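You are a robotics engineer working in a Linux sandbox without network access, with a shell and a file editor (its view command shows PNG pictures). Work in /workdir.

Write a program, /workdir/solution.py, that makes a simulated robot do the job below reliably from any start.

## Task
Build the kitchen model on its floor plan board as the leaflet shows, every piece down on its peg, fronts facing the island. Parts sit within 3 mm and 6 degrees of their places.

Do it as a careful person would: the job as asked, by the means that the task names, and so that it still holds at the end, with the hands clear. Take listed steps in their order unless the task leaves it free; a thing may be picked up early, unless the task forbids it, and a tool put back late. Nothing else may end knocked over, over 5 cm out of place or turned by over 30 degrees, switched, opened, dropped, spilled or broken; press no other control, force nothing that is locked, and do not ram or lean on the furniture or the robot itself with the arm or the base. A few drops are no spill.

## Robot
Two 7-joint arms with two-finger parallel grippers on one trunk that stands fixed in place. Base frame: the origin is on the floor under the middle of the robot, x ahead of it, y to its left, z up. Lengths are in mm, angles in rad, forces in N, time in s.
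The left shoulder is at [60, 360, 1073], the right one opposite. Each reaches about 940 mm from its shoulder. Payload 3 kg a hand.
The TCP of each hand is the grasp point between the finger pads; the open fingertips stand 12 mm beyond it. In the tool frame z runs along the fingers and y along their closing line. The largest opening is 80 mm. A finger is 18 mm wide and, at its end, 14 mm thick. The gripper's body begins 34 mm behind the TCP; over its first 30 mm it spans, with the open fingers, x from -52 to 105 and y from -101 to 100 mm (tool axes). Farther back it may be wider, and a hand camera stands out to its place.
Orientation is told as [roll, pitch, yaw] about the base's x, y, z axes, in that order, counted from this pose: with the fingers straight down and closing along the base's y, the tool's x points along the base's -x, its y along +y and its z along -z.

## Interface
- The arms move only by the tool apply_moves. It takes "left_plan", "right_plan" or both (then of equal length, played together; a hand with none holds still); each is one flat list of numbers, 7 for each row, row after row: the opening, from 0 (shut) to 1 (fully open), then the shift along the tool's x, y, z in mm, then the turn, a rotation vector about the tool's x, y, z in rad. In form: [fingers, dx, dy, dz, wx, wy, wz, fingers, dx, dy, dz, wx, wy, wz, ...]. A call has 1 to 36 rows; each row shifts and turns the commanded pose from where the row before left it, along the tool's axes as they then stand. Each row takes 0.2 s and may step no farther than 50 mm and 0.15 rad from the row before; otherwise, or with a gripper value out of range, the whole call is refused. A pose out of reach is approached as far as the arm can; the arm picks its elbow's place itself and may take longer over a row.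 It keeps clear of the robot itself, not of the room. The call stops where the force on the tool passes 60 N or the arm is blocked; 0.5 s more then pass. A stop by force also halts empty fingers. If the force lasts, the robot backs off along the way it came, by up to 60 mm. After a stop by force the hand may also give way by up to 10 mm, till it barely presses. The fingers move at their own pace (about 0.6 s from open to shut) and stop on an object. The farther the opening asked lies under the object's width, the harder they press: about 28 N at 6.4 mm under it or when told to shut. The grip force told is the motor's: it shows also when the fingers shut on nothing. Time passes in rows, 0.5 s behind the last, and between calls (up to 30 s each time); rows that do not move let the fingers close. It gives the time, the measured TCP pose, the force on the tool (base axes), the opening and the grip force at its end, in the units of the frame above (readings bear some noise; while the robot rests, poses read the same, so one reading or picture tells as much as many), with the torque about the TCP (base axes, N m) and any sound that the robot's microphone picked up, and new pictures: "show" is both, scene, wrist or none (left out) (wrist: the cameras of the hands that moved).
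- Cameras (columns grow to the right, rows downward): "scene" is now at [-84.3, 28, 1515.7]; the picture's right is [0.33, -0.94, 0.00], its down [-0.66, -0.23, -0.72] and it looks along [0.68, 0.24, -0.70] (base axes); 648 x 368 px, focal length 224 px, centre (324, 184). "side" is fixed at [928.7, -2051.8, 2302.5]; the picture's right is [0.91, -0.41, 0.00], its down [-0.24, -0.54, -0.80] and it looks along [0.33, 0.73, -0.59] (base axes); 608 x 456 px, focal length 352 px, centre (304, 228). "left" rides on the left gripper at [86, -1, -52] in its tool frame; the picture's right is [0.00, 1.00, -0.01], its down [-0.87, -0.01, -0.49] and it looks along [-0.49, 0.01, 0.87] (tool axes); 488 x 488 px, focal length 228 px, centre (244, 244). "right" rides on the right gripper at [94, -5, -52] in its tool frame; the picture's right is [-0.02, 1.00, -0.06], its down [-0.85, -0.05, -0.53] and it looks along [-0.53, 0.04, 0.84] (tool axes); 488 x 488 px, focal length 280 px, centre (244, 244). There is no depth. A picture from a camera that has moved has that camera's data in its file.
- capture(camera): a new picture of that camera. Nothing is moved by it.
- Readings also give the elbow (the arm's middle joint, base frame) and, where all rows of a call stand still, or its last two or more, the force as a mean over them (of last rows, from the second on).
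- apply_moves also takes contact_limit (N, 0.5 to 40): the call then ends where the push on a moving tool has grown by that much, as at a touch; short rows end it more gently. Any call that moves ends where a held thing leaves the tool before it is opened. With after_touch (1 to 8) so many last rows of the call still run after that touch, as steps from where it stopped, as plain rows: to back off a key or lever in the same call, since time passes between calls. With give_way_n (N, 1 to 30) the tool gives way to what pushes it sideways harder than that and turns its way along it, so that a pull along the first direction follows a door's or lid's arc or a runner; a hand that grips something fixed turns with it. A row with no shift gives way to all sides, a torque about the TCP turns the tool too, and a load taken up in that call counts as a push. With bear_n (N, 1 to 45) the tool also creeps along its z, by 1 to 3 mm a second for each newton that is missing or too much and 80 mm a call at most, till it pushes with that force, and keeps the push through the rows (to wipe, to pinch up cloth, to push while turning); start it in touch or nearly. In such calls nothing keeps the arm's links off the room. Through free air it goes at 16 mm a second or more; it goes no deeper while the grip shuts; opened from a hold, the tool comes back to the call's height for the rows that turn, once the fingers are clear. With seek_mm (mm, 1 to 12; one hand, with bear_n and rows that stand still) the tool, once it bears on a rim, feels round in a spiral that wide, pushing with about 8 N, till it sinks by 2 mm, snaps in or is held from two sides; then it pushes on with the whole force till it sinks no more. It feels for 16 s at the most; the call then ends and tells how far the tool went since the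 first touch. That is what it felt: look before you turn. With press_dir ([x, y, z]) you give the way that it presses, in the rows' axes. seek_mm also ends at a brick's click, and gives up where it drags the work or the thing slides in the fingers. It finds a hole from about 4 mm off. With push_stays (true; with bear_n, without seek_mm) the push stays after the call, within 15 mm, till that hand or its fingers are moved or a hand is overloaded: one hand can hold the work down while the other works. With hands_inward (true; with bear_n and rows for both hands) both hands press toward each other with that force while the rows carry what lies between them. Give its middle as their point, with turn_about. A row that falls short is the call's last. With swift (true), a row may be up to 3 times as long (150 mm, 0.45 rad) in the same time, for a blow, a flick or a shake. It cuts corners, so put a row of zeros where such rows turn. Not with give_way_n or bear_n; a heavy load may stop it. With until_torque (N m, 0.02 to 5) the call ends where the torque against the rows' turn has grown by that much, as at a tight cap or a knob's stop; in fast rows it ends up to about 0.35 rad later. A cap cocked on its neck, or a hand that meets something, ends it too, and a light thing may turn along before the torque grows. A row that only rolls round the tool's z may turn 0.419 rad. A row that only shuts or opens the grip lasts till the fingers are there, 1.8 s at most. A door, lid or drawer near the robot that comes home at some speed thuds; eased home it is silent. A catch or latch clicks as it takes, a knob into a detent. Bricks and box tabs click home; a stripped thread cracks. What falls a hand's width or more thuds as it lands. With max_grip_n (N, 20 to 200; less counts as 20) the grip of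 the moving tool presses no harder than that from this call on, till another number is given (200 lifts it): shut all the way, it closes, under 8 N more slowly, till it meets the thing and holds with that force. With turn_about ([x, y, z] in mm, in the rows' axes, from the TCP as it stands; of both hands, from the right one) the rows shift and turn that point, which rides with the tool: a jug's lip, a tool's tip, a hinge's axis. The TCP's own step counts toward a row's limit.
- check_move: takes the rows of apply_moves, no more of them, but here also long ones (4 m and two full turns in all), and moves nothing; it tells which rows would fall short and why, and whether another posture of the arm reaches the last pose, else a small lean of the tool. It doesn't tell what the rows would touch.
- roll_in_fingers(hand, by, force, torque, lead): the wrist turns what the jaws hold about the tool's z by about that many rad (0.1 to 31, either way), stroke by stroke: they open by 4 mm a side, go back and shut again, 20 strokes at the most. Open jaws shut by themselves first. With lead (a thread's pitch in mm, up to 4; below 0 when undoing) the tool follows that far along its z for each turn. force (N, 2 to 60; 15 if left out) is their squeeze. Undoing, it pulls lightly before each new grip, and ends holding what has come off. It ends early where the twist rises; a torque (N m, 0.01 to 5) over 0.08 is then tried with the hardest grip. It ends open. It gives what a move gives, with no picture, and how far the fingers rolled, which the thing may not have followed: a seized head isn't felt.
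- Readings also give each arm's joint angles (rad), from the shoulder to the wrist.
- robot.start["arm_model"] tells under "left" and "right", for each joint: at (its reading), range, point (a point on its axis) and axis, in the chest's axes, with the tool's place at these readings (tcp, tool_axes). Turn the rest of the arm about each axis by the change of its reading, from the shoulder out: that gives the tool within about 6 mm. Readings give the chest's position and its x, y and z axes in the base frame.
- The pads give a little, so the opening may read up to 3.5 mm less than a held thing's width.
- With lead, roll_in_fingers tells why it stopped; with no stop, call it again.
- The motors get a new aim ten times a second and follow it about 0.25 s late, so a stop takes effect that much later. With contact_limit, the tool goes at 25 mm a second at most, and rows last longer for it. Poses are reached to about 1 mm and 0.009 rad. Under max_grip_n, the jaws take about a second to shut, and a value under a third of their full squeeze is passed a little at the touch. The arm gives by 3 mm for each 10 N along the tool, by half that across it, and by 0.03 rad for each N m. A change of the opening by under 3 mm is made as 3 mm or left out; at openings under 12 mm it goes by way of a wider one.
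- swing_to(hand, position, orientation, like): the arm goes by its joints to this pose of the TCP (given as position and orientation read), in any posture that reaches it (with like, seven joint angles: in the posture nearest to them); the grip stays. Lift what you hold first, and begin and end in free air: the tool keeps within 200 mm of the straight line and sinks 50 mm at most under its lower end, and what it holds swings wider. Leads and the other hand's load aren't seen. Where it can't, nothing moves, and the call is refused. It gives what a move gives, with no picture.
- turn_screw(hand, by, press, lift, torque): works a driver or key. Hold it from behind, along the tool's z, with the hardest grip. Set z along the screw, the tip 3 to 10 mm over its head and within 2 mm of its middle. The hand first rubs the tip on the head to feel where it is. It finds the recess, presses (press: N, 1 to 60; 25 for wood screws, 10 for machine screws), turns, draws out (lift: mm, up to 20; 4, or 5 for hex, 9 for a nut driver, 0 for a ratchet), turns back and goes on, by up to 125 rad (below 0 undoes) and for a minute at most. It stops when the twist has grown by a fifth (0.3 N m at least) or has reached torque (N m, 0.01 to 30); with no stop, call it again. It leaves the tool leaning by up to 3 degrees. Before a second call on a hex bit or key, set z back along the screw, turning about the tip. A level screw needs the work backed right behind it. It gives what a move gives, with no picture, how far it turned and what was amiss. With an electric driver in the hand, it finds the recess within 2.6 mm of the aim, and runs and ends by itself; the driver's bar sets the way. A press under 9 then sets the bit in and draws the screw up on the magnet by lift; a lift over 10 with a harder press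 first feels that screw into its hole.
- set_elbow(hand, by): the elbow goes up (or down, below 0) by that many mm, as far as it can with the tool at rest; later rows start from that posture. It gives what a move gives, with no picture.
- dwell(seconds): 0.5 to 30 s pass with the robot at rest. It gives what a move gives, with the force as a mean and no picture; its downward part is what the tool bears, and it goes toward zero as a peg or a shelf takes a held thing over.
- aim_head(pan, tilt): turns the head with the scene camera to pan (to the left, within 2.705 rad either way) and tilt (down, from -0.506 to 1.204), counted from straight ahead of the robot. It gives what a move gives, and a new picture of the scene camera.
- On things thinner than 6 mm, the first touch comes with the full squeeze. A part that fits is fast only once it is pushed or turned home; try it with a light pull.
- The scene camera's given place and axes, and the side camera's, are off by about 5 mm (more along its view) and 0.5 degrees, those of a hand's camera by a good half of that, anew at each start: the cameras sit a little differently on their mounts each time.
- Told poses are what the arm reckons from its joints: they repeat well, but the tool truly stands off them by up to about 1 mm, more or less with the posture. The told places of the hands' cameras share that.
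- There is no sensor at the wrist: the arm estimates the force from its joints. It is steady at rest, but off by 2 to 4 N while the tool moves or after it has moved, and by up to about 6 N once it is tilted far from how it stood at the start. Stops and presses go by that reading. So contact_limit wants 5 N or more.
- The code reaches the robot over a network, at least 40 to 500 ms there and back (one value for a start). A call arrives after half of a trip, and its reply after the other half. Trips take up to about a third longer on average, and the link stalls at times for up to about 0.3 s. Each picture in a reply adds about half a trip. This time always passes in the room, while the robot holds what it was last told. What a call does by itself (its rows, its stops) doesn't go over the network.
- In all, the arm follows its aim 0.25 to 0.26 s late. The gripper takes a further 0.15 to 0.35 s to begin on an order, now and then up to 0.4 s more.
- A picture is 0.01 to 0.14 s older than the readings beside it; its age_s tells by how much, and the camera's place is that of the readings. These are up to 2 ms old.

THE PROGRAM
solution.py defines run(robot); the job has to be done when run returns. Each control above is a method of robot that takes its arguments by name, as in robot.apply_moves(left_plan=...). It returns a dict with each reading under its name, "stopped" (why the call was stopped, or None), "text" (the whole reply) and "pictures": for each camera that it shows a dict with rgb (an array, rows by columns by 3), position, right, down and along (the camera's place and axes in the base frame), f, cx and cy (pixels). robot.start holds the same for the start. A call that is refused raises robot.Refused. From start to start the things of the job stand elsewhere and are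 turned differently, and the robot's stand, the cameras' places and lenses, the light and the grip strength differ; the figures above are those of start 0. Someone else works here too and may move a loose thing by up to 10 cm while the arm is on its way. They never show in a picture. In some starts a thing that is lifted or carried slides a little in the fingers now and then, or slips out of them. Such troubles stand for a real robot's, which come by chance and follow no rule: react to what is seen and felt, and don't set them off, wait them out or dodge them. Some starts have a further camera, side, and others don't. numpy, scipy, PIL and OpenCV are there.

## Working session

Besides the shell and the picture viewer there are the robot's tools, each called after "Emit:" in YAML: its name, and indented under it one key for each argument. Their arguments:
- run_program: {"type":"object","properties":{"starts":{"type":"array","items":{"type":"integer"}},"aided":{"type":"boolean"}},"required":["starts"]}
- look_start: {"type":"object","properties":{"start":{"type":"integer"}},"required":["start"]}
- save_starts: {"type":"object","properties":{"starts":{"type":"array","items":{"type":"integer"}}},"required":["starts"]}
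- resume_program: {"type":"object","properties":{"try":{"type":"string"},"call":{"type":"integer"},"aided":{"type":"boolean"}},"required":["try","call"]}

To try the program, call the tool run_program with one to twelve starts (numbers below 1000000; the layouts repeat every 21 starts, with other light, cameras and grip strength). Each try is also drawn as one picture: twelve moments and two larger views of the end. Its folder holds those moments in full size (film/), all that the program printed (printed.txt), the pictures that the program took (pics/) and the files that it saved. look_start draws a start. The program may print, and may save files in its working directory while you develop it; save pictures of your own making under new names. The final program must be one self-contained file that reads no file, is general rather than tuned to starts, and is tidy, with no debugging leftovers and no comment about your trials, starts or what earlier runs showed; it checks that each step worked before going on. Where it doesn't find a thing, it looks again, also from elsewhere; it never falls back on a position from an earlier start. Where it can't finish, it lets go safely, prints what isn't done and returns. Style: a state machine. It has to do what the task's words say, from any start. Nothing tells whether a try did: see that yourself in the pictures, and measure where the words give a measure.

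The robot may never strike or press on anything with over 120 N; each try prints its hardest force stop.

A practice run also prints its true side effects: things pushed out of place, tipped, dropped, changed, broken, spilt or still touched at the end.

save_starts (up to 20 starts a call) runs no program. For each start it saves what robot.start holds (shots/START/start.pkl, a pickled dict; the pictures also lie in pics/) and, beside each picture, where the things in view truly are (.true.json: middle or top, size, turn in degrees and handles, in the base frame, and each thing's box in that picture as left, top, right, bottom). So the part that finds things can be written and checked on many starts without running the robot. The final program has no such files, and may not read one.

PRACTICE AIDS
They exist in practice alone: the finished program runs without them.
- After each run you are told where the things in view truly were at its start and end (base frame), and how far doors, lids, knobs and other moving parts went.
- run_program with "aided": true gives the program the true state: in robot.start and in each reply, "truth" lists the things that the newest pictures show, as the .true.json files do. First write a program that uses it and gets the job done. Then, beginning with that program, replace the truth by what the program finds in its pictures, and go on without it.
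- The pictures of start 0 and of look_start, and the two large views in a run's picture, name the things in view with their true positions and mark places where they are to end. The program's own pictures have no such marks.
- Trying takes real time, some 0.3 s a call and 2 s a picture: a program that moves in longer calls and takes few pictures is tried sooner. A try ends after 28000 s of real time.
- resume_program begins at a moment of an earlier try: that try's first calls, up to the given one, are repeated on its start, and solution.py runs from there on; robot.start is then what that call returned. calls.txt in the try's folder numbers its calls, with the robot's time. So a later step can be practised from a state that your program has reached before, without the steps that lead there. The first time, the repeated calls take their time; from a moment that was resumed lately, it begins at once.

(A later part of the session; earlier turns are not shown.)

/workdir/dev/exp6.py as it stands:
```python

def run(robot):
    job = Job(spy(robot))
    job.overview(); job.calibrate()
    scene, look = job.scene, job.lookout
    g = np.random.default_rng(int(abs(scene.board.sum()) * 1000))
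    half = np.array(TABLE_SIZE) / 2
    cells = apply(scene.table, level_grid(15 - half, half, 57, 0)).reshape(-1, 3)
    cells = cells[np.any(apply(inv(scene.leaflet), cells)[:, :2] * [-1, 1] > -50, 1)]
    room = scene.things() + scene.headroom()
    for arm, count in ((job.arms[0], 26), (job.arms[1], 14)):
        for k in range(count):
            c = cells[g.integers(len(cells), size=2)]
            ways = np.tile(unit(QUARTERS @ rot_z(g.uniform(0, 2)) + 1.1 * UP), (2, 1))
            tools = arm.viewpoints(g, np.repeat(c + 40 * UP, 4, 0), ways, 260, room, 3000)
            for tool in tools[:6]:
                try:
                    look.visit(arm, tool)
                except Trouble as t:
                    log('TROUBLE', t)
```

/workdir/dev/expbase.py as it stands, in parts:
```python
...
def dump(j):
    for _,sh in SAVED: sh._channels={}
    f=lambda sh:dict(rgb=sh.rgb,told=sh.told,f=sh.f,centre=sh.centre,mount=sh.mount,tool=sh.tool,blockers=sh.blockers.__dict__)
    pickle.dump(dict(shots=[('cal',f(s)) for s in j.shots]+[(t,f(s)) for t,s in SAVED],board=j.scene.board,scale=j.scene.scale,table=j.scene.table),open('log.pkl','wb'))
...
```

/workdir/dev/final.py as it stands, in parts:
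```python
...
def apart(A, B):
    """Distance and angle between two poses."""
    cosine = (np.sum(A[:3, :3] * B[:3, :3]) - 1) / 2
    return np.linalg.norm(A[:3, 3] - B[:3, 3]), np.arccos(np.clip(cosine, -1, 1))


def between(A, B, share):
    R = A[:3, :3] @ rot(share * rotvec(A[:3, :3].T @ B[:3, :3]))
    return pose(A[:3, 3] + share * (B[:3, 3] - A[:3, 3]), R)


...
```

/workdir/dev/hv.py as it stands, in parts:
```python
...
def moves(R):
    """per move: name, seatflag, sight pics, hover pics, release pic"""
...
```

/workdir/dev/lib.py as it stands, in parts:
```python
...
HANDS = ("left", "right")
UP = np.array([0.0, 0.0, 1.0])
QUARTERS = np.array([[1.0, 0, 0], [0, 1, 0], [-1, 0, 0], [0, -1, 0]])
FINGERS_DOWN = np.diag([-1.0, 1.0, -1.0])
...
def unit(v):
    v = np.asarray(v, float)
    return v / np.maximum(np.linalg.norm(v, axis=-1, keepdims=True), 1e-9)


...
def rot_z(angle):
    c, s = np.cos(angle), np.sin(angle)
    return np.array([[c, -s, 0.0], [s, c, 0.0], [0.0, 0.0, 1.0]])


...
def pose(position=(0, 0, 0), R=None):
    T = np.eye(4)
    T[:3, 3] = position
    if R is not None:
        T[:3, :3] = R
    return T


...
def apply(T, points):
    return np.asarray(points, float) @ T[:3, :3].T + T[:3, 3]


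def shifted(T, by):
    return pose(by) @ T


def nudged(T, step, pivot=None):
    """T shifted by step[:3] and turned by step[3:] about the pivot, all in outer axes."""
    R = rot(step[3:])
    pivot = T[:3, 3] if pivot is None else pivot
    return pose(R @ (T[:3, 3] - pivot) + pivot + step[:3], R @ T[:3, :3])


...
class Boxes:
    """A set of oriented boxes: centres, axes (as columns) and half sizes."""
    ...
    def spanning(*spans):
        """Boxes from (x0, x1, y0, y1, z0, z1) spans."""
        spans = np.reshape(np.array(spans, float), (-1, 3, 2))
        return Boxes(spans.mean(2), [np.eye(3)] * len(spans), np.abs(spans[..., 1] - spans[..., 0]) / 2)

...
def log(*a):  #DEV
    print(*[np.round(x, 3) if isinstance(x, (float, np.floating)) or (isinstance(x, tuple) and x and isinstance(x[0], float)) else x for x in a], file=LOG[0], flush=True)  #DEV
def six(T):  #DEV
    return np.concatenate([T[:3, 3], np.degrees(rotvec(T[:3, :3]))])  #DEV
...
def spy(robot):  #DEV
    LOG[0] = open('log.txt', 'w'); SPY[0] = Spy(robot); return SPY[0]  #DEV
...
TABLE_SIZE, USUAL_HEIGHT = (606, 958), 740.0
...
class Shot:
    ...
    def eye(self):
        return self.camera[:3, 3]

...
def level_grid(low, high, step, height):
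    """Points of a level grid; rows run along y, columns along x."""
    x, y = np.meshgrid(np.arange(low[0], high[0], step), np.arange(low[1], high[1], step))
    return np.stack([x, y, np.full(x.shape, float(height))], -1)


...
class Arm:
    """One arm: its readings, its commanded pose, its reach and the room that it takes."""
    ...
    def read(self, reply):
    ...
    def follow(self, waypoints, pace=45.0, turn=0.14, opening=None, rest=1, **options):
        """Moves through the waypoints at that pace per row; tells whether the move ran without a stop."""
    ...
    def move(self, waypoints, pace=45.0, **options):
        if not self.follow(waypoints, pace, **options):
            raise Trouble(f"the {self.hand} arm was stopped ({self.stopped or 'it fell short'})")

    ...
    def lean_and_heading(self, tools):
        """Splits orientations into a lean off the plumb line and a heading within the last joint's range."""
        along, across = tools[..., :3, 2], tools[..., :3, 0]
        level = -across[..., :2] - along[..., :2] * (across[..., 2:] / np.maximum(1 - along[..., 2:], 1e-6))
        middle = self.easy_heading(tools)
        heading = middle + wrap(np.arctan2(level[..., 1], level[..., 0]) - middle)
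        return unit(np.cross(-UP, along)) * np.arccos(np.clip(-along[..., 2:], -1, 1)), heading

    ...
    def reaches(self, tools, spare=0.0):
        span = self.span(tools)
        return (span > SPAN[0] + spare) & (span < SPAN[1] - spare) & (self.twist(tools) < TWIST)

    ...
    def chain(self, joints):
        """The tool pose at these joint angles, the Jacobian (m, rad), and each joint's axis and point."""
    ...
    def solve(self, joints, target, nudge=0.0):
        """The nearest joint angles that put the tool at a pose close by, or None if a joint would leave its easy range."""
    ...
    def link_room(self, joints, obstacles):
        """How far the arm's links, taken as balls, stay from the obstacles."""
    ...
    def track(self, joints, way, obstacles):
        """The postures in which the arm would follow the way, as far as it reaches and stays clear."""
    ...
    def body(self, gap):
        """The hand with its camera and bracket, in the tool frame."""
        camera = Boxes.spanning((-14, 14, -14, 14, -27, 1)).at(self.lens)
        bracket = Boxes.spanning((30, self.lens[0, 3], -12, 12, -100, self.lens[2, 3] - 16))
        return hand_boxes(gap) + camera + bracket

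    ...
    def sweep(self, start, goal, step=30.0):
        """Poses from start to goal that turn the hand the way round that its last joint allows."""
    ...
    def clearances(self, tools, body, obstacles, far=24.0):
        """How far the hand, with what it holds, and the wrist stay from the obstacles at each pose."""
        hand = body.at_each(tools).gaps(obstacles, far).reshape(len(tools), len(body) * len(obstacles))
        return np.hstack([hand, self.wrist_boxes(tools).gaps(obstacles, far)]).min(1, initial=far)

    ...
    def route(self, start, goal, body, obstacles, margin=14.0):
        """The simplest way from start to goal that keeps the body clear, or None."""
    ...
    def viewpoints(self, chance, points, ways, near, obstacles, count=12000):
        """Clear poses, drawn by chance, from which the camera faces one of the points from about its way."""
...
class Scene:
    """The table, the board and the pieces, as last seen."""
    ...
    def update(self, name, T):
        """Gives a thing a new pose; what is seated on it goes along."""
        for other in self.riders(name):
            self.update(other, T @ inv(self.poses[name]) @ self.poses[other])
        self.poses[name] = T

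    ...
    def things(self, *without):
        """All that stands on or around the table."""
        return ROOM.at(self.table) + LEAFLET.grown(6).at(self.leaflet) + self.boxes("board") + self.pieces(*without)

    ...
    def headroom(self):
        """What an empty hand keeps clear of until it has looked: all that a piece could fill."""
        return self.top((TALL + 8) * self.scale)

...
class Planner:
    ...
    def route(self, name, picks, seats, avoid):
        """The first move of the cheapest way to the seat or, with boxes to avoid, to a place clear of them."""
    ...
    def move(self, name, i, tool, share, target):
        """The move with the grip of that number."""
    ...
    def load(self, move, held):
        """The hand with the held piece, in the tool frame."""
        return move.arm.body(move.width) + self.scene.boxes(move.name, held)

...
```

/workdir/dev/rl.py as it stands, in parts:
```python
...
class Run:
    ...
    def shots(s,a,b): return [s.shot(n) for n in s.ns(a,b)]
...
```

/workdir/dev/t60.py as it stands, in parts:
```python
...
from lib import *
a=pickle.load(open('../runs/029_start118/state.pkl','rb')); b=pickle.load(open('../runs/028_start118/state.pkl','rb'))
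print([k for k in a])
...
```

```bash
cd /workdir/dev; cp final_026.py ../solution.py; grep -h -E "LEANT|HARDSTOP|TROUBLE" ../runs/032_*/log.txt | cut -c1-200; cat > t61.py <<'E'
import pickle, glob, sys
from lib import *
def stream(f):
    f=open(f,'rb')
    while 1:
        try: yield pickle.load(f)
        except Exception: return
def arms_of(d):
    st=next(stream(d+'/shots.pkl')); out={}
    for h in HANDS:
        a=Arm.__new__(Arm); a.hand=h; a.side=1. if h=='left' else -1.
        a.model={k:np.array(v) for k,v in st['arm_model'][h].items()}; a.limits=a.model['range']+[-5,5]; a.chest=pose(st['chest position']); a.shoulder=apply(a.chest,a.model['point'][0]); out[h]=a
    return out
if __name__=='__main__':
    R=[]
    for d in sorted(glob.glob(f'../runs/{sys.argv[1]}_start*')):
        A=arms_of(d)
        for m in stream(d+'/moves.pkl'):
            a=A[m['hand']]; q=m['q0']; P=[q]
            for w in m['way'][1:]:
                q=a.solve(q,w)
                if q is None: break
                P.append(q)
            m.update(d=d,P=np.array(P),err=np.linalg.norm(a.chain(P[-1])[3][3]-a.chain(m['q1'])[3][3]),extra=m['dt']-.2*(len(m['way'])-1)); R.append(m)
    pickle.dump(R,open(f'/tmp/R{sys.argv[1]}.pkl','wb'))
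    R=[m for m in R if not m['stopped'] or 'blocked' in m['stopped']]
    E=np.array([m['err'] for m in R]); print(len(R),np.percentile(E,[50,90,95,99,99.5,100]))
    for m in sorted(R,key=lambda m:-m['err'])[:30]:
        P=m['P']
        print(m['d'][-4:],m['n'],m['hand'][0],'rows',len(m['way'])-1,len(P)-1,'err %.0f'%m['err'],'q0',m['q0'],'pred',P[-1],'real',m['q1'],'step %.2f'%np.abs(np.diff(P,axis=0)).max(),m['leant'] or '')
E
python3 t61.py 032
```

```text
1755 [ 1.47  4.18  5.7  13.23 18.2  38.04]
art9 669 r rows 10 10 err 38 q0 [-1.12 -1.36  1.43  1.74  1.88  1.78 -3.64] pred [-1.23 -1.6   1.42  1.55  1.94  1.21 -2.94] real [-1.22 -1.45  1.55  1.54  1.8   1.09 -2.97] step 0.10 
rt13 595 r rows 17 17 err 38 q0 [ 0.45  0.85  0.59  1.22 -0.83  1.58 -1.22] pred [-0.82  0.36  1.75  2.4  -0.33  1.02 -2.94] real [-0.77  0.48  1.71  2.4  -0.45  1.06 -2.84] step 0.16 
art9 672 r rows 21 21 err 32 q0 [-1.23 -1.55  1.46  1.55  1.89  1.18 -2.94] pred [-1.19 -1.4   1.71  1.67  1.82  1.1  -1.  ] real [-1.22 -1.27  1.81  1.66  1.72  0.99 -1.02] step 0.12 
rt18 321 l rows 20 20 err 31 q0 [-1.39 -1.53  1.49  1.19  0.93  1.81  1.07] pred [-1.05 -0.8   1.13  2.85  1.15  1.05 -2.33] real [-0.98 -0.72  1.06  2.86  1.09  0.97 -2.29] step 0.21 
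art9 653 r rows 36 36 err 27 q0 [-0.3  -0.03  0.31  1.94  0.25  1.13 -2.75] pred [-0.89 -0.28  1.08  2.52 -0.14  0.34  1.62] real [-0.98 -0.35  1.19  2.52  0.06  0.34  1.48] step 0.14 
art3 197 l rows 17 17 err 25 q0 [-0.69 -0.05  0.78  2.9   0.14 -0.13 -1.74] pred [-0.16  0.37  0.21  2.    0.09  1.13 -3.29] real [-0.39  0.39  0.45  2.   -0.01  1.12 -3.21] step 0.28 
rt18 224 l rows 15 15 err 22 q0 [ 0.53  0.74 -0.55  1.38  0.1   1.15  0.16] pred [ 1.55  0.52 -1.33  2.31 -0.14  0.58  1.97] real [ 1.58  0.58 -1.36  2.31 -0.01  0.58  1.88] step 0.15 
art3 121 l rows 6 6 err 20 q0 [ 2.18  0.36 -1.77  2.5   0.57  0.15  1.48] pred [ 1.04  0.37 -0.59  1.98  0.95  0.35  1.03] real [ 1.18  0.42 -0.75  1.97  1.06  0.4   0.97] step 0.45 
art9 667 r rows 24 24 err 19 q0 [-1.07 -1.52  1.47  1.7   1.7   1.53 -0.81] pred [-1.13 -1.43  1.38  1.75  1.95  1.84 -3.62] real [-1.12 -1.36  1.43  1.74  1.88  1.78 -3.64] step 0.13 
t118 499 r rows 21 21 err 18 q0 [ 1.66  0.08 -0.81  2.25  0.58  0.71  0.72] pred [ 1.66 -0.18 -1.14  2.46  0.39  0.73 -1.79] real [ 1.77 -0.23 -1.25  2.46  0.31  0.71 -1.72] step 0.13 
rt51 513 r rows 22 22 err 17 q0 [ 1.2   0.03 -0.46  2.1   0.36  1.1   0.73] pred [ 0.77 -1.25 -0.78  2.83 -0.96  1.61 -1.68] real [ 0.82 -1.28 -0.8   2.83 -0.98  1.65 -1.66] step 0.16 
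rt13 199 l rows 34 34 err 17 q0 [ 0.25  0.08 -0.22  2.06  0.11  1.18 -3.11] pred [ 0.11 -0.61  0.72  2.55  0.47  0.85  1.52] real [ 0.18 -0.57  0.67  2.55  0.41  0.83  1.57] step 0.14 
art3 80 l rows 27 27 err 14 q0 [ 0.99  0.56  0.17  1.57 -0.56  0.91  1.45] pred [-0.53  0.51  1.16  2.02  0.19  0.93 -2.57] real [-0.56  0.55  1.21  2.02  0.13  0.93 -2.54] step 0.17 
art9 594 r rows 22 22 err 14 q0 [-0.64 -0.79 -0.17  2.79  0.39  1.14 -1.11] pred [ 0.04  0.67  0.94  1.72 -0.25  0.91  0.54] real [ 0.09  0.62  0.87  1.73 -0.17  0.9   0.49] step 0.27 
rt18 259 l rows 7 7 err 14 q0 [ 0.22 -0.12 -0.1   2.38  0.17  1.19 -0.  ] pred [ 0.2  -0.46 -0.08  2.74 -0.2   0.92 -0.32] real [ 0.11 -0.46  0.02  2.75 -0.14  0.91 -0.35] step 0.07 
t118 94 l rows 15 15 err 14 q0 [ 0.32  0.3  -0.05  1.42 -0.07  1.84 -3.16] pred [ 0.41 -1.02  0.43  2.87 -0.22  0.92 -1.43] real [ 0.46 -1.    0.39  2.87 -0.27  0.93 -1.39] step 0.17 
rt18 451 r rows 13 13 err 13 q0 [ 0.44 -0.2   0.16  2.32 -0.2   0.85  1.11] pred [ 0.16 -0.46  0.15  2.88 -0.31  0.44  1.98] real [ 0.08 -0.47  0.25  2.88 -0.22  0.43  1.92] step 0.10 
art9 237 l rows 36 36 err 13 q0 [ 0.64  0.09  0.42  2.17 -0.07  0.7   1.16] pred [ 0.03  0.43  0.8   1.88  0.    0.79 -3.32] real [-0.05  0.47  0.89  1.89 -0.07  0.79 -3.27] step 0.15 
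rt18 524 r rows 22 22 err 13 q0 [ 1.12  0.08 -0.87  2.22 -0.27  0.65 -2.72] pred [ 1.18  0.86 -0.96  1.42  0.23  1.36 -0.69] real [ 1.21  0.91 -1.03  1.42  0.31  1.38 -0.73] step 0.11 
rt51 609 r rows 10 10 err 12 q0 [ 0.18  0.47  1.06  1.81 -0.29  1.26 -2.07] pred [-0.17 -0.61  0.65  2.61  0.51  0.98 -3.5 ] real [-0.12 -0.59  0.6   2.62  0.48  0.96 -3.48] step 0.31 
t118 34 r rows 36 36 err 11 q0 [ 0.57  1.04  0.51  0.92 -0.51  1.38 -3.22] pred [-0.15 -1.02  0.33  2.89  0.28  1.27 -0.31] real [-0.12 -1.02  0.29  2.89  0.26  1.26 -0.29] step 0.25 
rt13 507 r rows 34 34 err 11 q0 [ 0.52  0.12  0.47  2.02 -0.05  1.43  1.1 ] pred [-0.03  0.48  0.61  1.86 -0.56  1.37 -2.73] real [ 0.04  0.45  0.53  1.87 -0.52  1.36 -2.75] step 0.13 
art3 117 l rows 9 9 err 11 q0 [ 0.35  1.06 -0.78  0.89  0.34  1.59  0.95] pred [ 1.13  0.65 -0.92  2.04  0.41  0.51  1.38] real [ 1.16  0.68 -0.96  2.04  0.48  0.52  1.34] step 0.34 
art3 556 r rows 22 22 err 10 q0 [-0.33 -0.65  0.25  2.61  0.59  1.42 -0.37] pred [ 0.48  0.81  0.59  1.46 -1.31  0.75 -0.2 ] real [ 0.53  0.78  0.51  1.47 -1.25  0.71 -0.21] step 0.43 
t118 281 l rows 20 20 err 10 q0 [-0.48 -0.03  0.41  2.17 -0.11  1.32 -0.59] pred [-0.39 -0.33  0.59  2.93  0.64  0.43  0.85] real [-0.45 -0.35  0.67  2.92  0.69  0.44  0.83] step 0.16 
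rt51 36 r rows 36 36 err 10 q0 [ 0.38  0.84  0.72  1.37 -0.7   1.38 -2.9 ] pred [-0.36 -1.13  0.44  2.89  0.4   1.36 -0.37] real [-0.34 -1.11  0.42  2.89  0.38  1.35 -0.35] step 0.13 
t118 551 r rows 22 22 err 10 q0 [ 1.21  0.62 -0.45  1.6   0.01  0.46  1.94] pred [ 0.98 -0.66 -0.5   2.78 -0.14  1.17 -0.6 ] real [ 1.02 -0.68 -0.54  2.78 -0.17  1.17 -0.58] step 0.14 
rt51 532 r rows 12 12 err 10 q0 [ 0.42  0.08 -0.19  2.39 -0.04  0.75  1.57] pred [ 0.77  0.62  0.12  1.62 -0.27  0.95  1.19] real [ 0.83  0.61  0.05  1.62 -0.22  0.94  1.17] step 0.14 
rt18 441 r rows 7 7 err 10 q0 [ 1.28  0.28 -1.1   1.84  0.38  1.27 -3.56] pred [ 1.09 -0.61 -0.9   2.39 -0.3   0.76 -2.81] real [ 1.05 -0.58 -0.87  2.39 -0.26  0.76 -2.83] step 0.26 
rt18 102 l rows 33 33 err 9 q0 [ 0.98  0.81 -0.42  1.3   0.79  0.61 -1.62] pred [ 1.98  0.84 -1.78  2.76  0.79  0.61  1.21] real [ 1.97  0.87 -1.77  2.75  0.83  0.63  1.18] step 0.12 
```

```bash
cd /workdir/dev; cat > t62.py <<'E'
from t61 import *
R=pickle.load(open('/tmp/R032.pkl','rb'))
A=arms_of('../runs/032_start118')
for m in R:
    m['step']=np.abs(np.diff(m['P'],axis=0)).max()
    m['sv']=min(np.linalg.svd(A[m['hand']].chain(q)[1])[1][-1] for q in m['P'])
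print(np.percentile([m['step'] for m in R],[50,90,95,99,99.5,100]),np.percentile([m['sv'] for m in R],[0,.5,1,5,10,50]))
for m in sorted(R,key=lambda m:-m['step'])[:16]:
    i=np.abs(np.diff(m['P'],axis=0)).max(1).argmax()
    print(m['d'][-4:],m['n'],m['hand'][0],'rows',len(m['way'])-1,'err %.0f'%m['err'],'step %.2f sv %.3f'%(m['step'],m['sv']),m['P'][i],m['P'][i+1]-m['P'][i])
print('q6 min',np.percentile([m['P'][:,5].min() for m in R],[0,.5,1,5,10,50]))
print('q4 max',np.percentile([m['P'][:,3].max() for m in R],[50,90,99,100]))
E
python3 t62.py; python3 - <<'E'
import json,glob
for n in (548,556,566,569,572,575,578,581,584):
    j=json.load(open(f'/workdir/runs/026_start118/pics/{n}_left.json')); print(n,j)
E
```

```text
[0.12 0.2  0.24 0.32 0.45 0.97] [0.01 0.04 0.04 0.07 0.08 0.14]
t118 153 l rows 36 err 7 step 0.97 sv 0.044 [-0.55  0.15  1.2   2.43 -0.71  0.43  1.47] [-0.22 -0.43  0.28  0.02  0.97  0.   -0.71]
art3 546 r rows 10 err 6 step 0.78 sv 0.031 [ 0.21  0.07  0.28  2.63 -1.51  0.02 -1.76] [-0.03 -0.03  0.08  0.08  0.78  0.01 -0.63]
art3 543 r rows 36 err 5 step 0.61 sv 0.028 [ 0.21 -0.06  0.33  2.75 -0.89  0.01 -2.31] [-0.2   0.14  0.15 -0.12 -0.61  0.03  0.54]
art9 69 l rows 8 err 3 step 0.61 sv 0.042 [ 0.35 -0.1   0.5   2.7  -0.94  0.09  0.52] [ 0.3  -0.01 -0.23  0.07  0.61 -0.05 -0.52]
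rt13 141 l rows 10 err 5 step 0.59 sv 0.069 [-0.27 -0.09  0.25  2.54 -1.38  0.14  0.45] [ 0.07  0.01 -0.03  0.01  0.59 -0.01 -0.51]
art3 195 l rows 14 err 4 step 0.54 sv 0.008 [-0.23 -0.18  0.31  2.9   0.14 -0.   -1.74] [-0.47  0.15  0.54 -0.02  0.28 -0.14 -0.22]
art3 37 l rows 24 err 3 step 0.50 sv 0.037 [ 0.07  0.55  0.32  1.23 -0.14  1.7   0.47] [ 0.1   0.29 -0.02 -0.5  -0.05  0.23  0.01]
t118 151 l rows 15 err 4 step 0.46 sv 0.044 [-0.47 -0.06  1.15  2.45 -0.23  0.42  1.12] [-0.05  0.21  0.02 -0.02 -0.46  0.    0.34]
rt13 487 r rows 19 err 2 step 0.46 sv 0.045 [ 0.7  -0.12  0.01  2.58  1.44  0.02  0.37] [ 0.04  0.11 -0.05 -0.09  0.45  0.01 -0.46]
art3 121 l rows 6 err 20 step 0.45 sv 0.054 [ 1.97  0.25 -1.56  2.4   0.49  0.17  1.49] [-0.43 -0.05  0.45 -0.12  0.02  0.03 -0.06]
rt13 169 l rows 11 err 2 step 0.44 sv 0.040 [ 0.47  0.77  0.49  1.19 -0.3   1.63 -2.1 ] [ 0.12  0.23 -0.07 -0.44 -0.05  0.25  0.01]
art3 556 r rows 22 err 10 step 0.43 sv 0.057 [-0.24  0.03  0.97  2.36 -0.04  0.32 -0.39] [ 0.04  0.14 -0.02 -0.11 -0.43  0.03  0.25]
art3 476 r rows 9 err 2 step 0.38 sv 0.060 [ 0.34  0.99 -0.21  0.9   0.09  1.4   0.81] [ 0.02 -0.23 -0.01  0.38  0.03 -0.19  0.05]
art3 35 r rows 29 err 2 step 0.37 sv 0.051 [ 0.54  0.9  -0.02  0.82  0.45  1.22  1.66] [ 0.01 -0.22 -0.01  0.37 -0.   -0.12 -0.14]
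art3 268 l rows 7 err 2 step 0.35 sv 0.098 [-0.26  0.07  0.54  2.33 -0.53  0.33 -1.49] [-0.06 -0.03  0.03  0.03  0.24 -0.01 -0.35]
art3 117 l rows 9 err 11 step 0.34 sv 0.059 [ 0.35  1.06 -0.78  0.89  0.34  1.59  0.95] [ 0.19 -0.15 -0.05  0.34  0.   -0.22  0.05]
q6 min [-0.14  0.01  0.04  0.25  0.36  0.78]
q4 max [2.3  2.81 2.94 3.01]
548 {'position': [573.0, 335.8, 861.1], 'right': [-0.1157, 0.9915, 0.0599], 'down': [0.8444, 0.0664, 0.5315], 'along': [0.523, 0.1121, -0.8449], 'f': 256.8, 'cx': 244.0, 'cy': 244.0, 'age_s': 0.131}
556 {'position': [667.7, 435.0, 1020.2], 'right': [0.9834, -0.1619, 0.0826], 'down': [-0.1733, -0.9719, 0.1596], 'along': [0.0545, -0.1712, -0.9838], 'f': 256.8, 'cx': 244.0, 'cy': 244.0, 'age_s': 0.129}
566 {'position': [620.3, 519.7, 985.0], 'right': [0.9509, -0.2869, 0.1155], 'down': [-0.3069, -0.9217, 0.237], 'along': [0.0384, -0.2609, -0.9646], 'f': 256.8, 'cx': 244.0, 'cy': 244.0, 'age_s': 0.117}
569 {'position': [785.8, 451.9, 1002.8], 'right': [0.6406, -0.7601, -0.1093], 'down': [-0.6656, -0.6207, 0.4145], 'along': [-0.3828, -0.1928, -0.9035], 'f': 256.8, 'cx': 244.0, 'cy': 244.0, 'age_s': 0.111}
572 {'position': [795.6, 257.7, 1060.2], 'right': [-0.2768, -0.9206, 0.2754], 'down': [-0.8917, 0.3529, 0.2833], 'along': [-0.3581, -0.1671, -0.9186], 'f': 256.8, 'cx': 244.0, 'cy': 244.0, 'age_s': 0.107}
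575 {'position': [617.2, 331.0, 1079.1], 'right': [-0.3271, -0.9215, -0.2091], 'down': [-0.9379, 0.2897, 0.191], 'along': [-0.1155, 0.2586, -0.959], 'f': 256.8, 'cx': 244.0, 'cy': 244.0, 'age_s': 0.131}
578 {'position': [524.7, 511.5, 1025.3], 'right': [0.8943, 0.3338, 0.2983], 'down': [0.2683, -0.933, 0.2398], 'along': [0.3584, -0.1345, -0.9238], 'f': 256.8, 'cx': 244.0, 'cy': 244.0, 'age_s': 0.113}
581 {'position': [523.7, 293.4, 1018.5], 'right': [0.5722, 0.7401, 0.3533], 'down': [0.6872, -0.6678, 0.2859], 'along': [0.4475, 0.0792, -0.8907], 'f': 256.8, 'cx': 244.0, 'cy': 244.0, 'age_s': 0.101}
584 {'position': [673.9, 176.3, 971.2], 'right': [-0.9715, 0.0728, 0.2259], 'down': [0.1863, 0.8238, 0.5355], 'along': [-0.147, 0.5623, -0.8137], 'f': 256.8, 'cx': 244.0, 'cy': 244.0, 'age_s': 0.125}
```

```bash
cd /workdir/dev; cat > t63.py <<'E'
from t61 import *
d='../runs/032_start118'
S=list(stream(d+'/shots.pkl')); sc=S[-1]['scene']
a=pickle.load(open('../runs/029_start118/state.pkl','rb'))
class R:
    start=a
    def capture(s,camera): return dict(pictures=a['more']['left'])
arm=Arm(R(),'left')
scene=Scene(sc['table'],sc['poses']['board'],sc['scale'])
print(six(scene.table))
room=scene.things()+scene.headroom(); obstacles=room+arm.other_arm
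print('room at the stop',arm.link_room(np.array([-1.243, 0.483, 1.274, 2.232, -1.117, 0.817, -1.04]),obstacles))
half=np.array(TABLE_SIZE)/2
cells = apply(scene.table, level_grid(15 - half, half, 57, 0)).reshape(-1, 3)
dd=np.linalg.norm(cells[:,:2]-[666,454],axis=1); cells=cells[dd<140+dd.min()]
points = np.repeat(np.concatenate([cells + 25 * UP, cells + 95 * UP]), 4, 0)
ways = np.tile(unit(QUARTERS @ rot_z(np.pi / 4) + 1.2 * UP), (2 * len(cells), 1))
g=np.random.default_rng(1); out=[]
for k in range(6):
    for tool in arm.viewpoints(g,points,ways,300,room):
        if len(arm.sweep(arm.aim,tool))>12: continue
        way=arm.route(arm.aim,tool,arm.body(80),obstacles)
        if not way: continue
        P=arm.track(arm.joints,way,obstacles)
        if len(P)<len(way): continue
        P=np.array([arm.joints]+P)
        out.append(dict(way=way,P=P,step=np.abs(np.diff(P,axis=0)).max(),sv=min(np.linalg.svd(arm.chain(q)[1])[1][-1] for q in P)))
print(len(out))
out.sort(key=lambda o:-o['step'])
for o in out[:15]: print(len(o['way']),'%.2f %.3f'%(o['step'],o['sv']),o['way'][-1][:3,3],o['P'][-1],o['P'][:,5].min())
pickle.dump(out,open('/tmp/cands.pkl','wb'))
E
python3 t63.py
```

```text
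[615.09  94.21 751.73   0.     0.    -0.22]
room at the stop -34.166519596719525
501
5 0.55 0.047 [548.48 413.24 966.55] [-0.28 -0.05  0.01  2.53 -1.72  0.03 -0.14] 0.0256109947617717
12 0.51 0.039 [563.71 426.57 969.61] [-0.11 -0.06  0.06  2.66  0.49 -0.02 -3.52] -0.016119687527438954
8 0.44 0.111 [541.3  439.22 929.47] [-0.48 -0.01  0.38  2.6   0.85  0.24 -3.11] 0.22185675758965065
6 0.40 0.065 [524.26 433.04 942.63] [-0.3  -0.07  0.01  2.61 -1.57  0.13 -0.72] 0.12737403347607357
7 0.38 0.149 [545.85 426.67 942.35] [-0.39 -0.04  0.27  2.6   0.41  0.31 -2.65] 0.3055599882757386
6 0.36 0.120 [485.71 350.5  962.03] [-0.05 -0.28  0.1   2.79  0.77  0.34 -2.22] 0.3224912966758442
6 0.33 0.047 [502.71 396.22 971.91] [-0.34 -0.22  0.1   2.73 -1.42  0.07 -0.11] 0.06738842178660781
4 0.33 0.107 [766.06 381.72 906.85] [-0.11  0.81  0.19  1.26 -0.35  1.31 -1.38] 0.833
6 0.32 0.065 [ 784.87  403.99 1092.54] [-0.3   0.74  0.33  0.94 -0.01  1.59 -1.87] 0.833
6 0.30 0.067 [ 819.03  386.08 1059.76] [-0.12  0.78  0.18  0.95 -0.2   1.43 -1.05] 0.833
5 0.29 0.166 [568.23 454.22 960.1 ] [-0.39 -0.02  0.21  2.5  -0.11  0.39 -2.27] 0.38731668312734124
7 0.29 0.178 [ 600.2   416.16 1050.68] [-0.37 -0.13  0.23  2.4   0.72  0.55 -2.8 ] 0.46926017992147206
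6 0.29 0.141 [ 530.91  396.27 1054.41] [-0.02 -0.38 -0.04  2.7   0.56  0.32 -2.32] 0.3150028931370047
6 0.29 0.072 [ 766.37  377.07 1036.14] [-0.24  0.78  0.32  0.99 -0.09  1.64 -1.9 ] 0.833
12 0.28 0.115 [ 609.85  400.81 1027.7 ] [-0.29 -0.09  0.25  2.49  0.49  0.21 -3.43] 0.20599112159637076
```

```bash
cd /workdir/dev; cat > mk7.py <<'E'
import pickle,numpy as np
out=pickle.load(open('/tmp/cands.pkl','rb'))
g=np.random.default_rng(0)
sel=out[:30]+[out[i] for i in g.permutation(np.arange(30,len(out)))[:40]]
W=[np.round(np.array(o['way']),6).tolist() for o in sel]
open('../solution.py','w').write(open('lib.py').read()+f'\nWAYS={W!r}\n'+open('exp7.py').read())
E
cat > exp7.py <<'E'

def run(robot):
    robot = spy(robot)
    arm = Arm(robot, 'left')
    q0 = arm.joints + [0.8, 0, 0, 0, 0, 0, 0]
    M = nudged(np.eye(4), np.r_[0, 0, 0, 0, 0, -0.8], arm.shoulder)
    T0 = M @ arm.aim
    arm.move([nudged(np.eye(4), np.r_[0, 0, 0, 0, 0, -k], arm.shoulder) @ shifted(arm.aim, (-120, 0, 80)) for k in np.linspace(0, .8, 9)] + [T0])
    def back():
        o = Rotation.from_matrix(T0[:3, :3] @ FINGERS_DOWN).as_euler("xyz")
        if np.abs(arm.joints - q0).max() > .06:
            arm.read(robot.swing_to(hand='left', position=T0[:3, 3].tolist(), orientation=o.tolist(), like=q0.tolist())); arm.aim = T0
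    for n, way in enumerate(WAYS):
        back()
        way = [M @ pose(np.array(w)[:3, 3], Rotation.from_matrix(np.array(w)[:3, :3]).as_matrix()) for w in way]
        if max(w[0, 3] for w in way) > 600: continue
        pred = arm.track(arm.joints, way, Boxes.spanning((0, 1, 0, 1, 0, 1))); t = arm.reply['t']; q = arm.joints
        arm.follow(way)
        log(n, len(way), 'dev %.2f' % np.abs(pred[-1] - arm.joints).max(), q, 'pred', pred[-1], 'real', arm.joints, arm.reply['t'] - t, arm.stopped)
        arm.follow(way[::-1] + [T0])
E
python3 mk7.py
```

```text
(no output)
```

Emit:
resume_program:
  try: "026_start118"
  call: 505

```text
start 118: the program ran to its end; ended at 1274 s after 156 calls; force stops 0; side effects: none; picture: runs/033_start118/film.png
truly, at the start (base frame, mm): floor plan board middle [549.0, 107.0, 759.0], turned 153.0 degrees; corner block middle [440.0, 517.0, 767.0], turned 112.0 degrees; narrow cabinet block middle [496.0, -252.0, 767.0], turned -16.0 degrees; drawer block middle [384.0, -231.0, 767.0], turned 26.0 degrees; dishwasher block middle [653.0, 430.0, 767.0], turned -126.0 degrees; sink block middle [355.0, 412.0, 767.0], turned -103.0 degrees; wide cabinet block middle [420.0, -164.0, 767.0], turned -127.0 degrees; microwave block middle [350.0, 138.0, 797.0], turned 5.0 degrees; fridge block middle [382.0, 253.0, 797.0], turned -159.0 degrees; oven block middle [370.0, 350.0, 797.0], turned -156.0 degrees; pantry block middle [436.0, 442.0, 797.0], turned -55.0 degrees; cupboard wall block middle [638.0, 339.0, 762.0], turned -172.0 degrees; island block middle [600.0, -268.0, 766.0], turned 108.0 degrees; model island slab middle [559.0, -122.0, 753.0], turned -80.0 degrees; hob block middle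 [636.0, -126.0, 750.0], turned -82.0 degrees; model bowl piece middle [436.0, -211.0, 752.0], turned -158.0 degrees
truly, at the end (base frame, mm): floor plan board middle [549.0, 107.0, 759.0], turned 153.0 degrees; corner block middle [610.0, 4.0, 779.0], turned -27.0 degrees; narrow cabinet block middle [579.0, 19.0, 779.0], turned 153.0 degrees; drawer block middle [552.0, 34.0, 779.0], turned 153.0 degrees; sink block middle [639.0, 62.0, 779.0], turned -117.0 degrees; wide cabinet block middle [661.0, 104.0, 779.0], turned -117.0 degrees; microwave block middle [350.0, 138.0, 797.0], turned 5.0 degrees; fridge block middle [382.0, 253.0, 797.0], turned -159.0 degrees; oven block middle [370.0, 350.0, 797.0], turned -156.0 degrees; pantry block middle [472.0, 316.0, 797.0], turned -180.0 degrees; cupboard wall block middle [666.0, 454.0, 757.0], turned 97.0 degrees; island block middle [600.0, -268.0, 766.0], turned 108.0 degrees; model island slab middle [559.0, -122.0, 753.0], turned -80.0 degrees; hob block middle [492.0, -39.0, 750.0], turned -30.0 degrees; model bowl piece middle [436.0, -211.0, 752.0], turned -158.0 degrees; model stool piece middle [480.0, -315.0, 763.0], turned 25.0 degrees
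```

```bash
cd /workdir; cp dev/final_026.py solution.py; wc -l runs/033_start118/log.txt; sort -k4 -r runs/033_start118/log.txt | head -12 | cut -c1-220
```

```text
67 runs/033_start118/log.txt
5 6 dev 0.09 [ 0.64  0.33  0.23  2.03 -0.65  0.84 -1.2 ] pred [ 0.7  -0.28  0.16  2.79  0.8   0.35 -2.24] real [ 0.79 -0.28  0.07  2.79  0.75  0.33 -2.2 ] 2.2 None
12 6 dev 0.09 [ 0.64  0.33  0.23  2.03 -0.64  0.84 -1.2 ] pred [ 0.73 -0.38  0.01  2.7   0.61  0.32 -2.36] real [ 0.82 -0.38 -0.08  2.7   0.53  0.31 -2.31] 2.2 None
27 8 dev 0.08 [ 0.65  0.33  0.21  2.04 -0.64  0.84 -1.2 ] pred [ 0.82 -0.61 -0.02  2.87  0.62  0.43 -1.81] real [ 0.89 -0.62 -0.09  2.88  0.55  0.41 -1.76] 2.6 None
15 7 dev 0.04 [ 0.67  0.33  0.2   2.03 -0.64  0.84 -1.2 ] pred [ 1.01 -0.24 -0.12  2.74  0.3  -0.04 -2.03] real [ 1.02 -0.24 -0.14  2.74  0.26 -0.04 -2.  ] 2.4 None
42 19 dev 0.04 [ 0.67  0.33  0.19  2.03 -0.63  0.84 -1.21] pred [ 0.38  0.32  0.36  1.26  0.08  1.42 -2.94] real [ 0.35  0.33  0.41  1.26  0.06  1.42 -2.93] 4.9 None
66 11 dev 0.04 [ 0.65  0.33  0.21  2.03 -0.64  0.84 -1.2 ] pred [ 0.71 -0.45  0.24  2.37 -0.49  0.97 -1.7 ] real [ 0.75 -0.45  0.21  2.37 -0.51  0.98 -1.69] 3.3 None
19 5 dev 0.03 [ 0.67  0.33  0.2   2.03 -0.64  0.84 -1.21] pred [ 0.46 -0.24  0.18  2.51  0.36  0.75 -2.29] real [ 0.49 -0.24  0.15  2.51  0.34  0.74 -2.28] 2.2 None
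34 9 dev 0.03 [ 0.65  0.33  0.21  2.03 -0.64  0.84 -1.21] pred [ 0.55  0.72  0.26  1.25  0.06  1.73 -1.03] real [ 0.57  0.72  0.23  1.25  0.07  1.74 -1.04] 2.8 None
60 8 dev 0.03 [ 0.64  0.33  0.23  2.03 -0.65  0.84 -1.2 ] pred [ 0.7  -0.54  0.28  2.63  0.08  1.04 -0.78] real [ 0.74 -0.54  0.25  2.63  0.06  1.03 -0.76] 2.6 None
65 11 dev 0.03 [ 0.64  0.33  0.23  2.03 -0.65  0.84 -1.2 ] pred [ 0.62  0.5   0.13  1.64 -0.2   1.07 -0.36] real [ 0.64  0.5   0.1   1.64 -0.18  1.07 -0.37] 3.2 None
37 12 dev 0.02 [ 0.69  0.32  0.18  2.03 -0.62  0.83 -1.21] pred [ 0.57 -0.14  0.13  2.04 -0.12  1.55 -1.27] real [ 0.56 -0.14  0.15  2.05 -0.12  1.54 -1.27] 3.5 None
57 16 dev 0.02 [ 0.67  0.33  0.2   2.03 -0.64  0.84 -1.21] pred [ 0.51 -0.29  0.11  2.15  0.02  1.28 -0.8 ] real [ 0.5  -0.3   0.12  2.15  0.03  1.28 -0.8 ] 4.2 None
```

```bash
cd /workdir/dev; cat > t64.py <<'E'
exec(open('t63.py').read().split("g=np.random")[0])
g=np.random.default_rng(2); out=[]
T1=pose([625.4, 391.5, 947.7],Rotation.from_euler('xyz',[0.176, 0.323, -1.776]).as_matrix()@FINGERS_DOWN)
tools=[t for k in range(8) for t in arm.viewpoints(g,points,ways,300,room)]
for tool in tools:
    way=arm.route(arm.aim,tool,arm.body(80),obstacles)
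    if not way: continue
    legs=arm.legs(arm.joints,way,obstacles)
    if not legs or np.abs(legs[0][0]-arm.joints).max()>.06: continue
    P=arm.track(arm.joints,way,obstacles); way=way[:len(P)]
    P=np.array([arm.joints]+P)
    if len(way)<4: continue
    near=min(apart(T1,between(a,b,k))[0]+250*apart(T1,between(a,b,k))[1] for a,b in zip([arm.aim]+way,way[:6]) for k in (0,.25,.5,.75,1))
    out.append(dict(way=way,P=P,near=near,room=min(arm.link_room(q,obstacles) for q in P)))
print(len(tools),len(out))
out.sort(key=lambda o:o['near'])
for o in out[:15]: print(len(o['way']),'%.1f %.1f'%(o['near'],o['room']),o['way'][-1][:3,3],o['P'][-1],o['P'][:,5].min())
pickle.dump(out,open('/tmp/cands.pkl','wb'))
E
python3 t64.py; grep -n "def slide" -A32 final.py | tail -50
```

```text
[615.09  94.21 751.73   0.     0.    -0.22]
room at the stop -34.166519596719525
2000 1958
6 24.8 86.1 [ 485.33  442.17 1000.17] [-0.09 -0.38 -0.16  2.89 -0.23  0.09 -2.21] 0.09341181890826239
6 25.2 72.3 [532.57 441.21 948.59] [-0.33 -0.08  0.07  2.69 -0.69  0.09 -1.74] 0.0878484939863102
6 29.4 78.0 [ 615.79  437.93 1005.21] [-0.4  -0.01  0.31  2.48  0.48  0.13 -2.54] 0.13212822231157706
5 31.0 84.4 [ 574.91  433.97 1035.98] [-0.23 -0.19  0.1   2.56  0.16  0.31 -2.28] 0.31155407372736643
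6 35.3 84.6 [ 531.48  408.19 1031.86] [ 0.02 -0.32 -0.13  2.79  0.01  0.04 -1.91] 0.044215001962185065
7 35.6 82.9 [559.7  432.04 994.74] [-0.22 -0.14  0.09  2.64  0.09  0.19 -2.56] 0.1859299135684794
8 38.9 86.9 [ 520.13  402.5  1029.33] [-0.05 -0.36 -0.04  2.76  0.07  0.25 -2.54] 0.24518174562123798
7 45.2 76.5 [510.73 469.17 948.73] [-0.33 -0.13  0.08  2.66 -0.41  0.35 -2.22] 0.3541020667667832
5 45.6 82.7 [530.47 462.08 976.68] [-0.32 -0.13  0.13  2.55 -0.28  0.53 -2.16] 0.5346772539254733
5 46.2 87.9 [554.83 377.91 979.64] [-0.23 -0.12  0.21  2.55 -0.31  0.45 -1.88] 0.4518809138760438
4 47.6 78.7 [559.76 420.93 912.82] [-0.23  0.07  0.09  2.51 -0.89  0.35 -1.04] 0.3495171704864443
8 47.7 78.5 [480.52 416.14 925.19] [-0.3  -0.14  0.05  2.71 -1.78  0.17 -0.85] 0.1660400159041471
5 48.5 89.3 [ 535.2   371.47 1008.99] [-0.2  -0.26  0.1   2.74 -0.62  0.1  -1.17] 0.09934762159508888
8 49.5 85.1 [ 581.37  404.91 1091.81] [-0.16 -0.28  0.06  2.49  0.5   0.45 -2.82] 0.4414936147368757
6 51.0 80.3 [493.45 442.1  917.74] [-0.33 -0.09  0.07  2.8  -0.48  0.07 -1.4 ] 0.07036180456274889
2535-                    move = Move(State.SLIDE, "wall", arm, [(tool, SLIDE_GAP) for tool in tools[costs.argmin()]])
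2536-                    options.append((later + cost + costs.min(), move,
2537-                                    room + shape.boxes.at_each(way) + self.hand_room(arm, move.stroke)))
2538-        return [option for option in options if np.isfinite(option[0])]
2539-
2540-    def raise_wall(self, waiting):
2541-        """The next move towards getting the wall off its face."""
2542-        T, fixed = self.scene.poses["wall"], self.scene.things(*self.scene.loose())
2543-        options = [(cost, move, self.touching(room, "wall"), room)
2544-                   for cost, move, room in self.shoves(T) or self.slides(T, fixed)]
2545-        for _, move, names, room in sorted(options, key=lambda option: option[0] + len(option[2]))[:6]:
2546-            move = self.clearing([(names, room)], waiting) if names else move
2547-            if move:
2548-                return move
2549-        return None
2550-
--
2802:    def slide(self):
2803-        scene, move, arm = self.scene, self.move, self.move.arm
2804-        self.go_down(scene.boxes("wall").top() + 4 - arm.body(move.opening).at(move.entry).bottom())
2805-        self.touch_down()
2806-        if not self.slides:
2807-            scene.rest_place = scene.poses.get("rest")
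2808-        self.planner.setbacks.append((arm.hand, move.tool, 1.5))
2809-        arm.wipe(shifted(arm.aim, -1.5 * UP) @ inv(move.entry) @ move.tools, SLIDE_FORCES[self.slides % len(SLIDE_FORCES)])
2810-        self.slides += 1
2811-        arm.move([shifted(arm.aim, 12 * UP)], 3)
2812-        self.withdraw(arm)
2813-        self.leads.append(move.tool[:3, 3])
2814-        self.lose("wall")
2815-        return State.SEARCH
2816-
2817-    def shove(self):
2818-        scene, arm, way = self.scene, self.move.arm, self.scene.table[:3, 1]
2819-        self.go_down(0)
2820-        ahead = (self.move.tool - arm.tool)[:3, 3] @ way
2821-        arm.move([shifted(arm.aim, max(ahead - 30, 0) * way)], 5, rest=0, contact_limit=15)
2822-        if arm.follow([shifted(arm.aim, 42 * way)], 2, rest=0, contact_limit=9):
2823-            raise Trouble("the wall hasn't met the room's wall")
2824-        finger, middle = np.sign(arm.tool[2, 1]), scene.middle("wall")
2825-        ahead = (apply(arm.tool, (0, -finger * FULL_GAP / 2, 12)) - middle) @ way + scene.kit["wall"].size[0] / 2
2826-        scene.poses["wall"] = scene.berth(middle + ahead * way, scene.poses["wall"][:3, 2])
2827-        self.move = self.planner.scoop(scene.poses["wall"], finger)[0]
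2828-        arm.move([shifted(arm.aim, -6 * way)], 3)
2829-        return State.SCOOP
2830-
2831-    def scoop(self):
2832-        move, arm = self.move, self.move.arm
2833-        self.sight(np.outer(range(-24, 25, 6), self.scene.table[:3, 0]))
2834-        if "wall" in self.lookout.doubts:
```

```bash
cd /workdir/dev; cat > t65.py <<'E'
exec(open('t63.py').read().split("g=np.random")[0])
g=np.random.default_rng(2); out=[]
T1=pose([625.4, 391.5, 947.7],Rotation.from_euler('xyz',[0.176, 0.323, -1.776]).as_matrix()@FINGERS_DOWN)
for k in range(5000):
    tool=between(arm.aim,T1,g.uniform(2,5)); tool=nudged(tool,np.r_[g.normal(0,35,3),g.normal(0,.15,2),g.normal(0,.5)],tool[:3,3])
    if not arm.reaches(tool,10) or np.linalg.norm(arm.lean_and_heading(tool)[0])>.7: continue
    way=arm.sweep(arm.aim,tool,42)
    if arm.clearances(tool[None],arm.body(80),obstacles)<18: continue
    P=arm.track(arm.joints,way,obstacles); full=len(P)==len(way); way=way[:len(P)-(not full)]
    P=np.array([arm.joints]+P[:len(way)])
    if len(way)<4: continue
    out.append(dict(way=way,P=P,full=full,step=np.abs(np.diff(P,axis=0)).max(),sv=min(np.linalg.svd(arm.chain(q)[1])[1][-1] for q in P)))
print(len(out))
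A=sorted(out,key=lambda o:-o['step'])[:15]+sorted(out,key=lambda o:o['sv'])[:15]+sorted(out,key=lambda o:-o['P'][:,3].max())[:15]+sorted(out,key=lambda o:o['P'][:,5].min())[:15]
for o in A[::3]: print(len(o['way']),o['full'],'%.2f %.3f'%(o['step'],o['sv']),o['way'][-1][:3,3],o['P'][-1],o['P'][:,5].min())
W=[np.round(np.array(o['way']),6).tolist() for o in A]
open('../solution.py','w').write(open('lib.py').read()+f'\nWAYS={W!r}\n'+open('exp7.py').read())
E
python3 t65.py
```

```text
[615.09  94.21 751.73   0.     0.    -0.22]
room at the stop -34.166519596719525
1735
5 True 1.29 0.014 [511.04 395.3  937.27] [ 0.44 -0.01 -0.66  2.47 -2.49 -0.08  0.63] -0.0764982856659907
8 True 1.25 0.018 [518.21 401.88 944.83] [ 1.13 -0.24 -1.22  2.86  0.25 -0.26 -2.62] -0.2647067941028578
7 True 1.13 0.014 [594.   425.76 976.77] [-1.42  0.05  1.39  2.58  0.57 -0.08 -2.74] -0.07742132483060955
6 True 1.10 0.017 [544.03 406.61 976.3 ] [-0.69 -0.03  0.4   2.43 -2.13 -0.13  0.08] -0.13323439152284156
7 True 0.99 0.030 [602.07 384.63 933.96] [-0.45  0.22  0.28  2.21 -2.45 -0.06  0.22] -0.07345434263416994
7 True 0.14 0.007 [586.52 388.28 969.23] [-0.3   0.02  0.09  2.59 -0.79 -0.13 -1.68] -0.12823921023058477
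6 True 0.54 0.011 [560.72 418.09 935.27] [-0.91  0.08  0.61  2.63 -0.84 -0.15 -1.54] -0.14909157286971683
6 True 0.58 0.013 [562.51 412.13 931.04] [-0.93  0.07  0.72  2.67 -0.42 -0.11 -1.78] -0.10605271185947732
7 True 1.13 0.014 [594.   425.76 976.77] [-1.42  0.05  1.39  2.58  0.57 -0.08 -2.74] -0.07742132483060955
6 True 0.27 0.017 [539.26 431.66 965.34] [-0.46 -0.07  0.11  2.66 -1.1  -0.09 -0.51] -0.09474743765717084
6 True 0.21 0.120 [ 464.96  442.74 1033.03] [-0.02 -0.55 -0.27  2.97 -0.22  0.08 -2.06] 0.07694983778474107
7 True 0.21 0.106 [ 481.24  398.01 1008.41] [ 0.1  -0.43 -0.25  2.96 -0.09 -0.02 -2.18] -0.01893410892135422
6 True 0.18 0.148 [ 445.39  393.1  1000.83] [-0.08 -0.55 -0.03  2.96 -0.26  0.32 -2.04] 0.3201541837059343
6 True 0.20 0.084 [488.73 401.12 999.8 ] [ 0.02 -0.36 -0.21  2.95 -0.29 -0.09 -1.83] -0.08840777345424329
5 True 0.27 0.132 [462.38 384.98 967.97] [ 0.01 -0.38 -0.05  2.93  0.22  0.18 -1.89] 0.1802081345251984
7 True 0.33 0.015 [513.01 426.92 929.43] [-0.71  0.05  0.3   2.81 -0.78 -0.43 -1.46] -0.43301798148967885
6 True 0.28 0.024 [570.85 404.14 929.3 ] [-0.03  0.13 -0.24  2.63 -0.76 -0.31 -1.2 ] -0.3074157918320851
7 True 0.57 0.033 [617.97 421.24 929.45] [ 0.23  0.27 -0.55  2.4  -1.14 -0.29 -1.32] -0.2908257361827826
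6 True 1.19 0.024 [557.96 413.22 972.58] [ 0.77 -0.07 -0.87  2.76  0.09 -0.28 -1.96] -0.2783792534323603
6 True 0.58 0.021 [485.07 439.82 995.69] [-0.95 -0.33  0.5   2.8  -1.31 -0.27 -0.61] -0.2655511461914821
```

Emit:
resume_program:
  try: "026_start118"
  call: 505

```text
start 118: the program ran to its end; ended at 1313 s after 169 calls; force stops 0; side effects: none; picture: runs/034_start118/film.png
truly, at the start (base frame, mm): floor plan board middle [549.0, 107.0, 759.0], turned 153.0 degrees; corner block middle [440.0, 517.0, 767.0], turned 112.0 degrees; narrow cabinet block middle [496.0, -252.0, 767.0], turned -16.0 degrees; drawer block middle [384.0, -231.0, 767.0], turned 26.0 degrees; dishwasher block middle [653.0, 430.0, 767.0], turned -126.0 degrees; sink block middle [355.0, 412.0, 767.0], turned -103.0 degrees; wide cabinet block middle [420.0, -164.0, 767.0], turned -127.0 degrees; microwave block middle [350.0, 138.0, 797.0], turned 5.0 degrees; fridge block middle [382.0, 253.0, 797.0], turned -159.0 degrees; oven block middle [370.0, 350.0, 797.0], turned -156.0 degrees; pantry block middle [436.0, 442.0, 797.0], turned -55.0 degrees; cupboard wall block middle [638.0, 339.0, 762.0], turned -172.0 degrees; island block middle [600.0, -268.0, 766.0], turned 108.0 degrees; model island slab middle [559.0, -122.0, 753.0], turned -80.0 degrees; hob block middle [636.0, -126.0, 750.0], turned -82.0 degrees; model bowl piece middle [436.0, -211.0, 752.0], turned -158.0 degrees
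truly, at the end (base frame, mm): floor plan board middle [549.0, 107.0, 759.0], turned 153.0 degrees; corner block middle [610.0, 4.0, 779.0], turned -27.0 degrees; narrow cabinet block middle [579.0, 19.0, 779.0], turned 153.0 degrees; drawer block middle [552.0, 34.0, 779.0], turned 153.0 degrees; sink block middle [639.0, 62.0, 779.0], turned -117.0 degrees; wide cabinet block middle [661.0, 104.0, 779.0], turned -117.0 degrees; microwave block middle [350.0, 138.0, 797.0], turned 5.0 degrees; fridge block middle [382.0, 253.0, 797.0], turned -159.0 degrees; oven block middle [370.0, 350.0, 797.0], turned -156.0 degrees; pantry block middle [472.0, 316.0, 797.0], turned -180.0 degrees; cupboard wall block middle [666.0, 454.0, 757.0], turned 97.0 degrees; island block middle [600.0, -268.0, 766.0], turned 108.0 degrees; model island slab middle [559.0, -122.0, 753.0], turned -80.0 degrees; hob block middle [492.0, -39.0, 750.0], turned -30.0 degrees; model bowl piece middle [436.0, -211.0, 752.0], turned -158.0 degrees; model stool piece middle [480.0, -315.0, 763.0], turned 25.0 degrees
```

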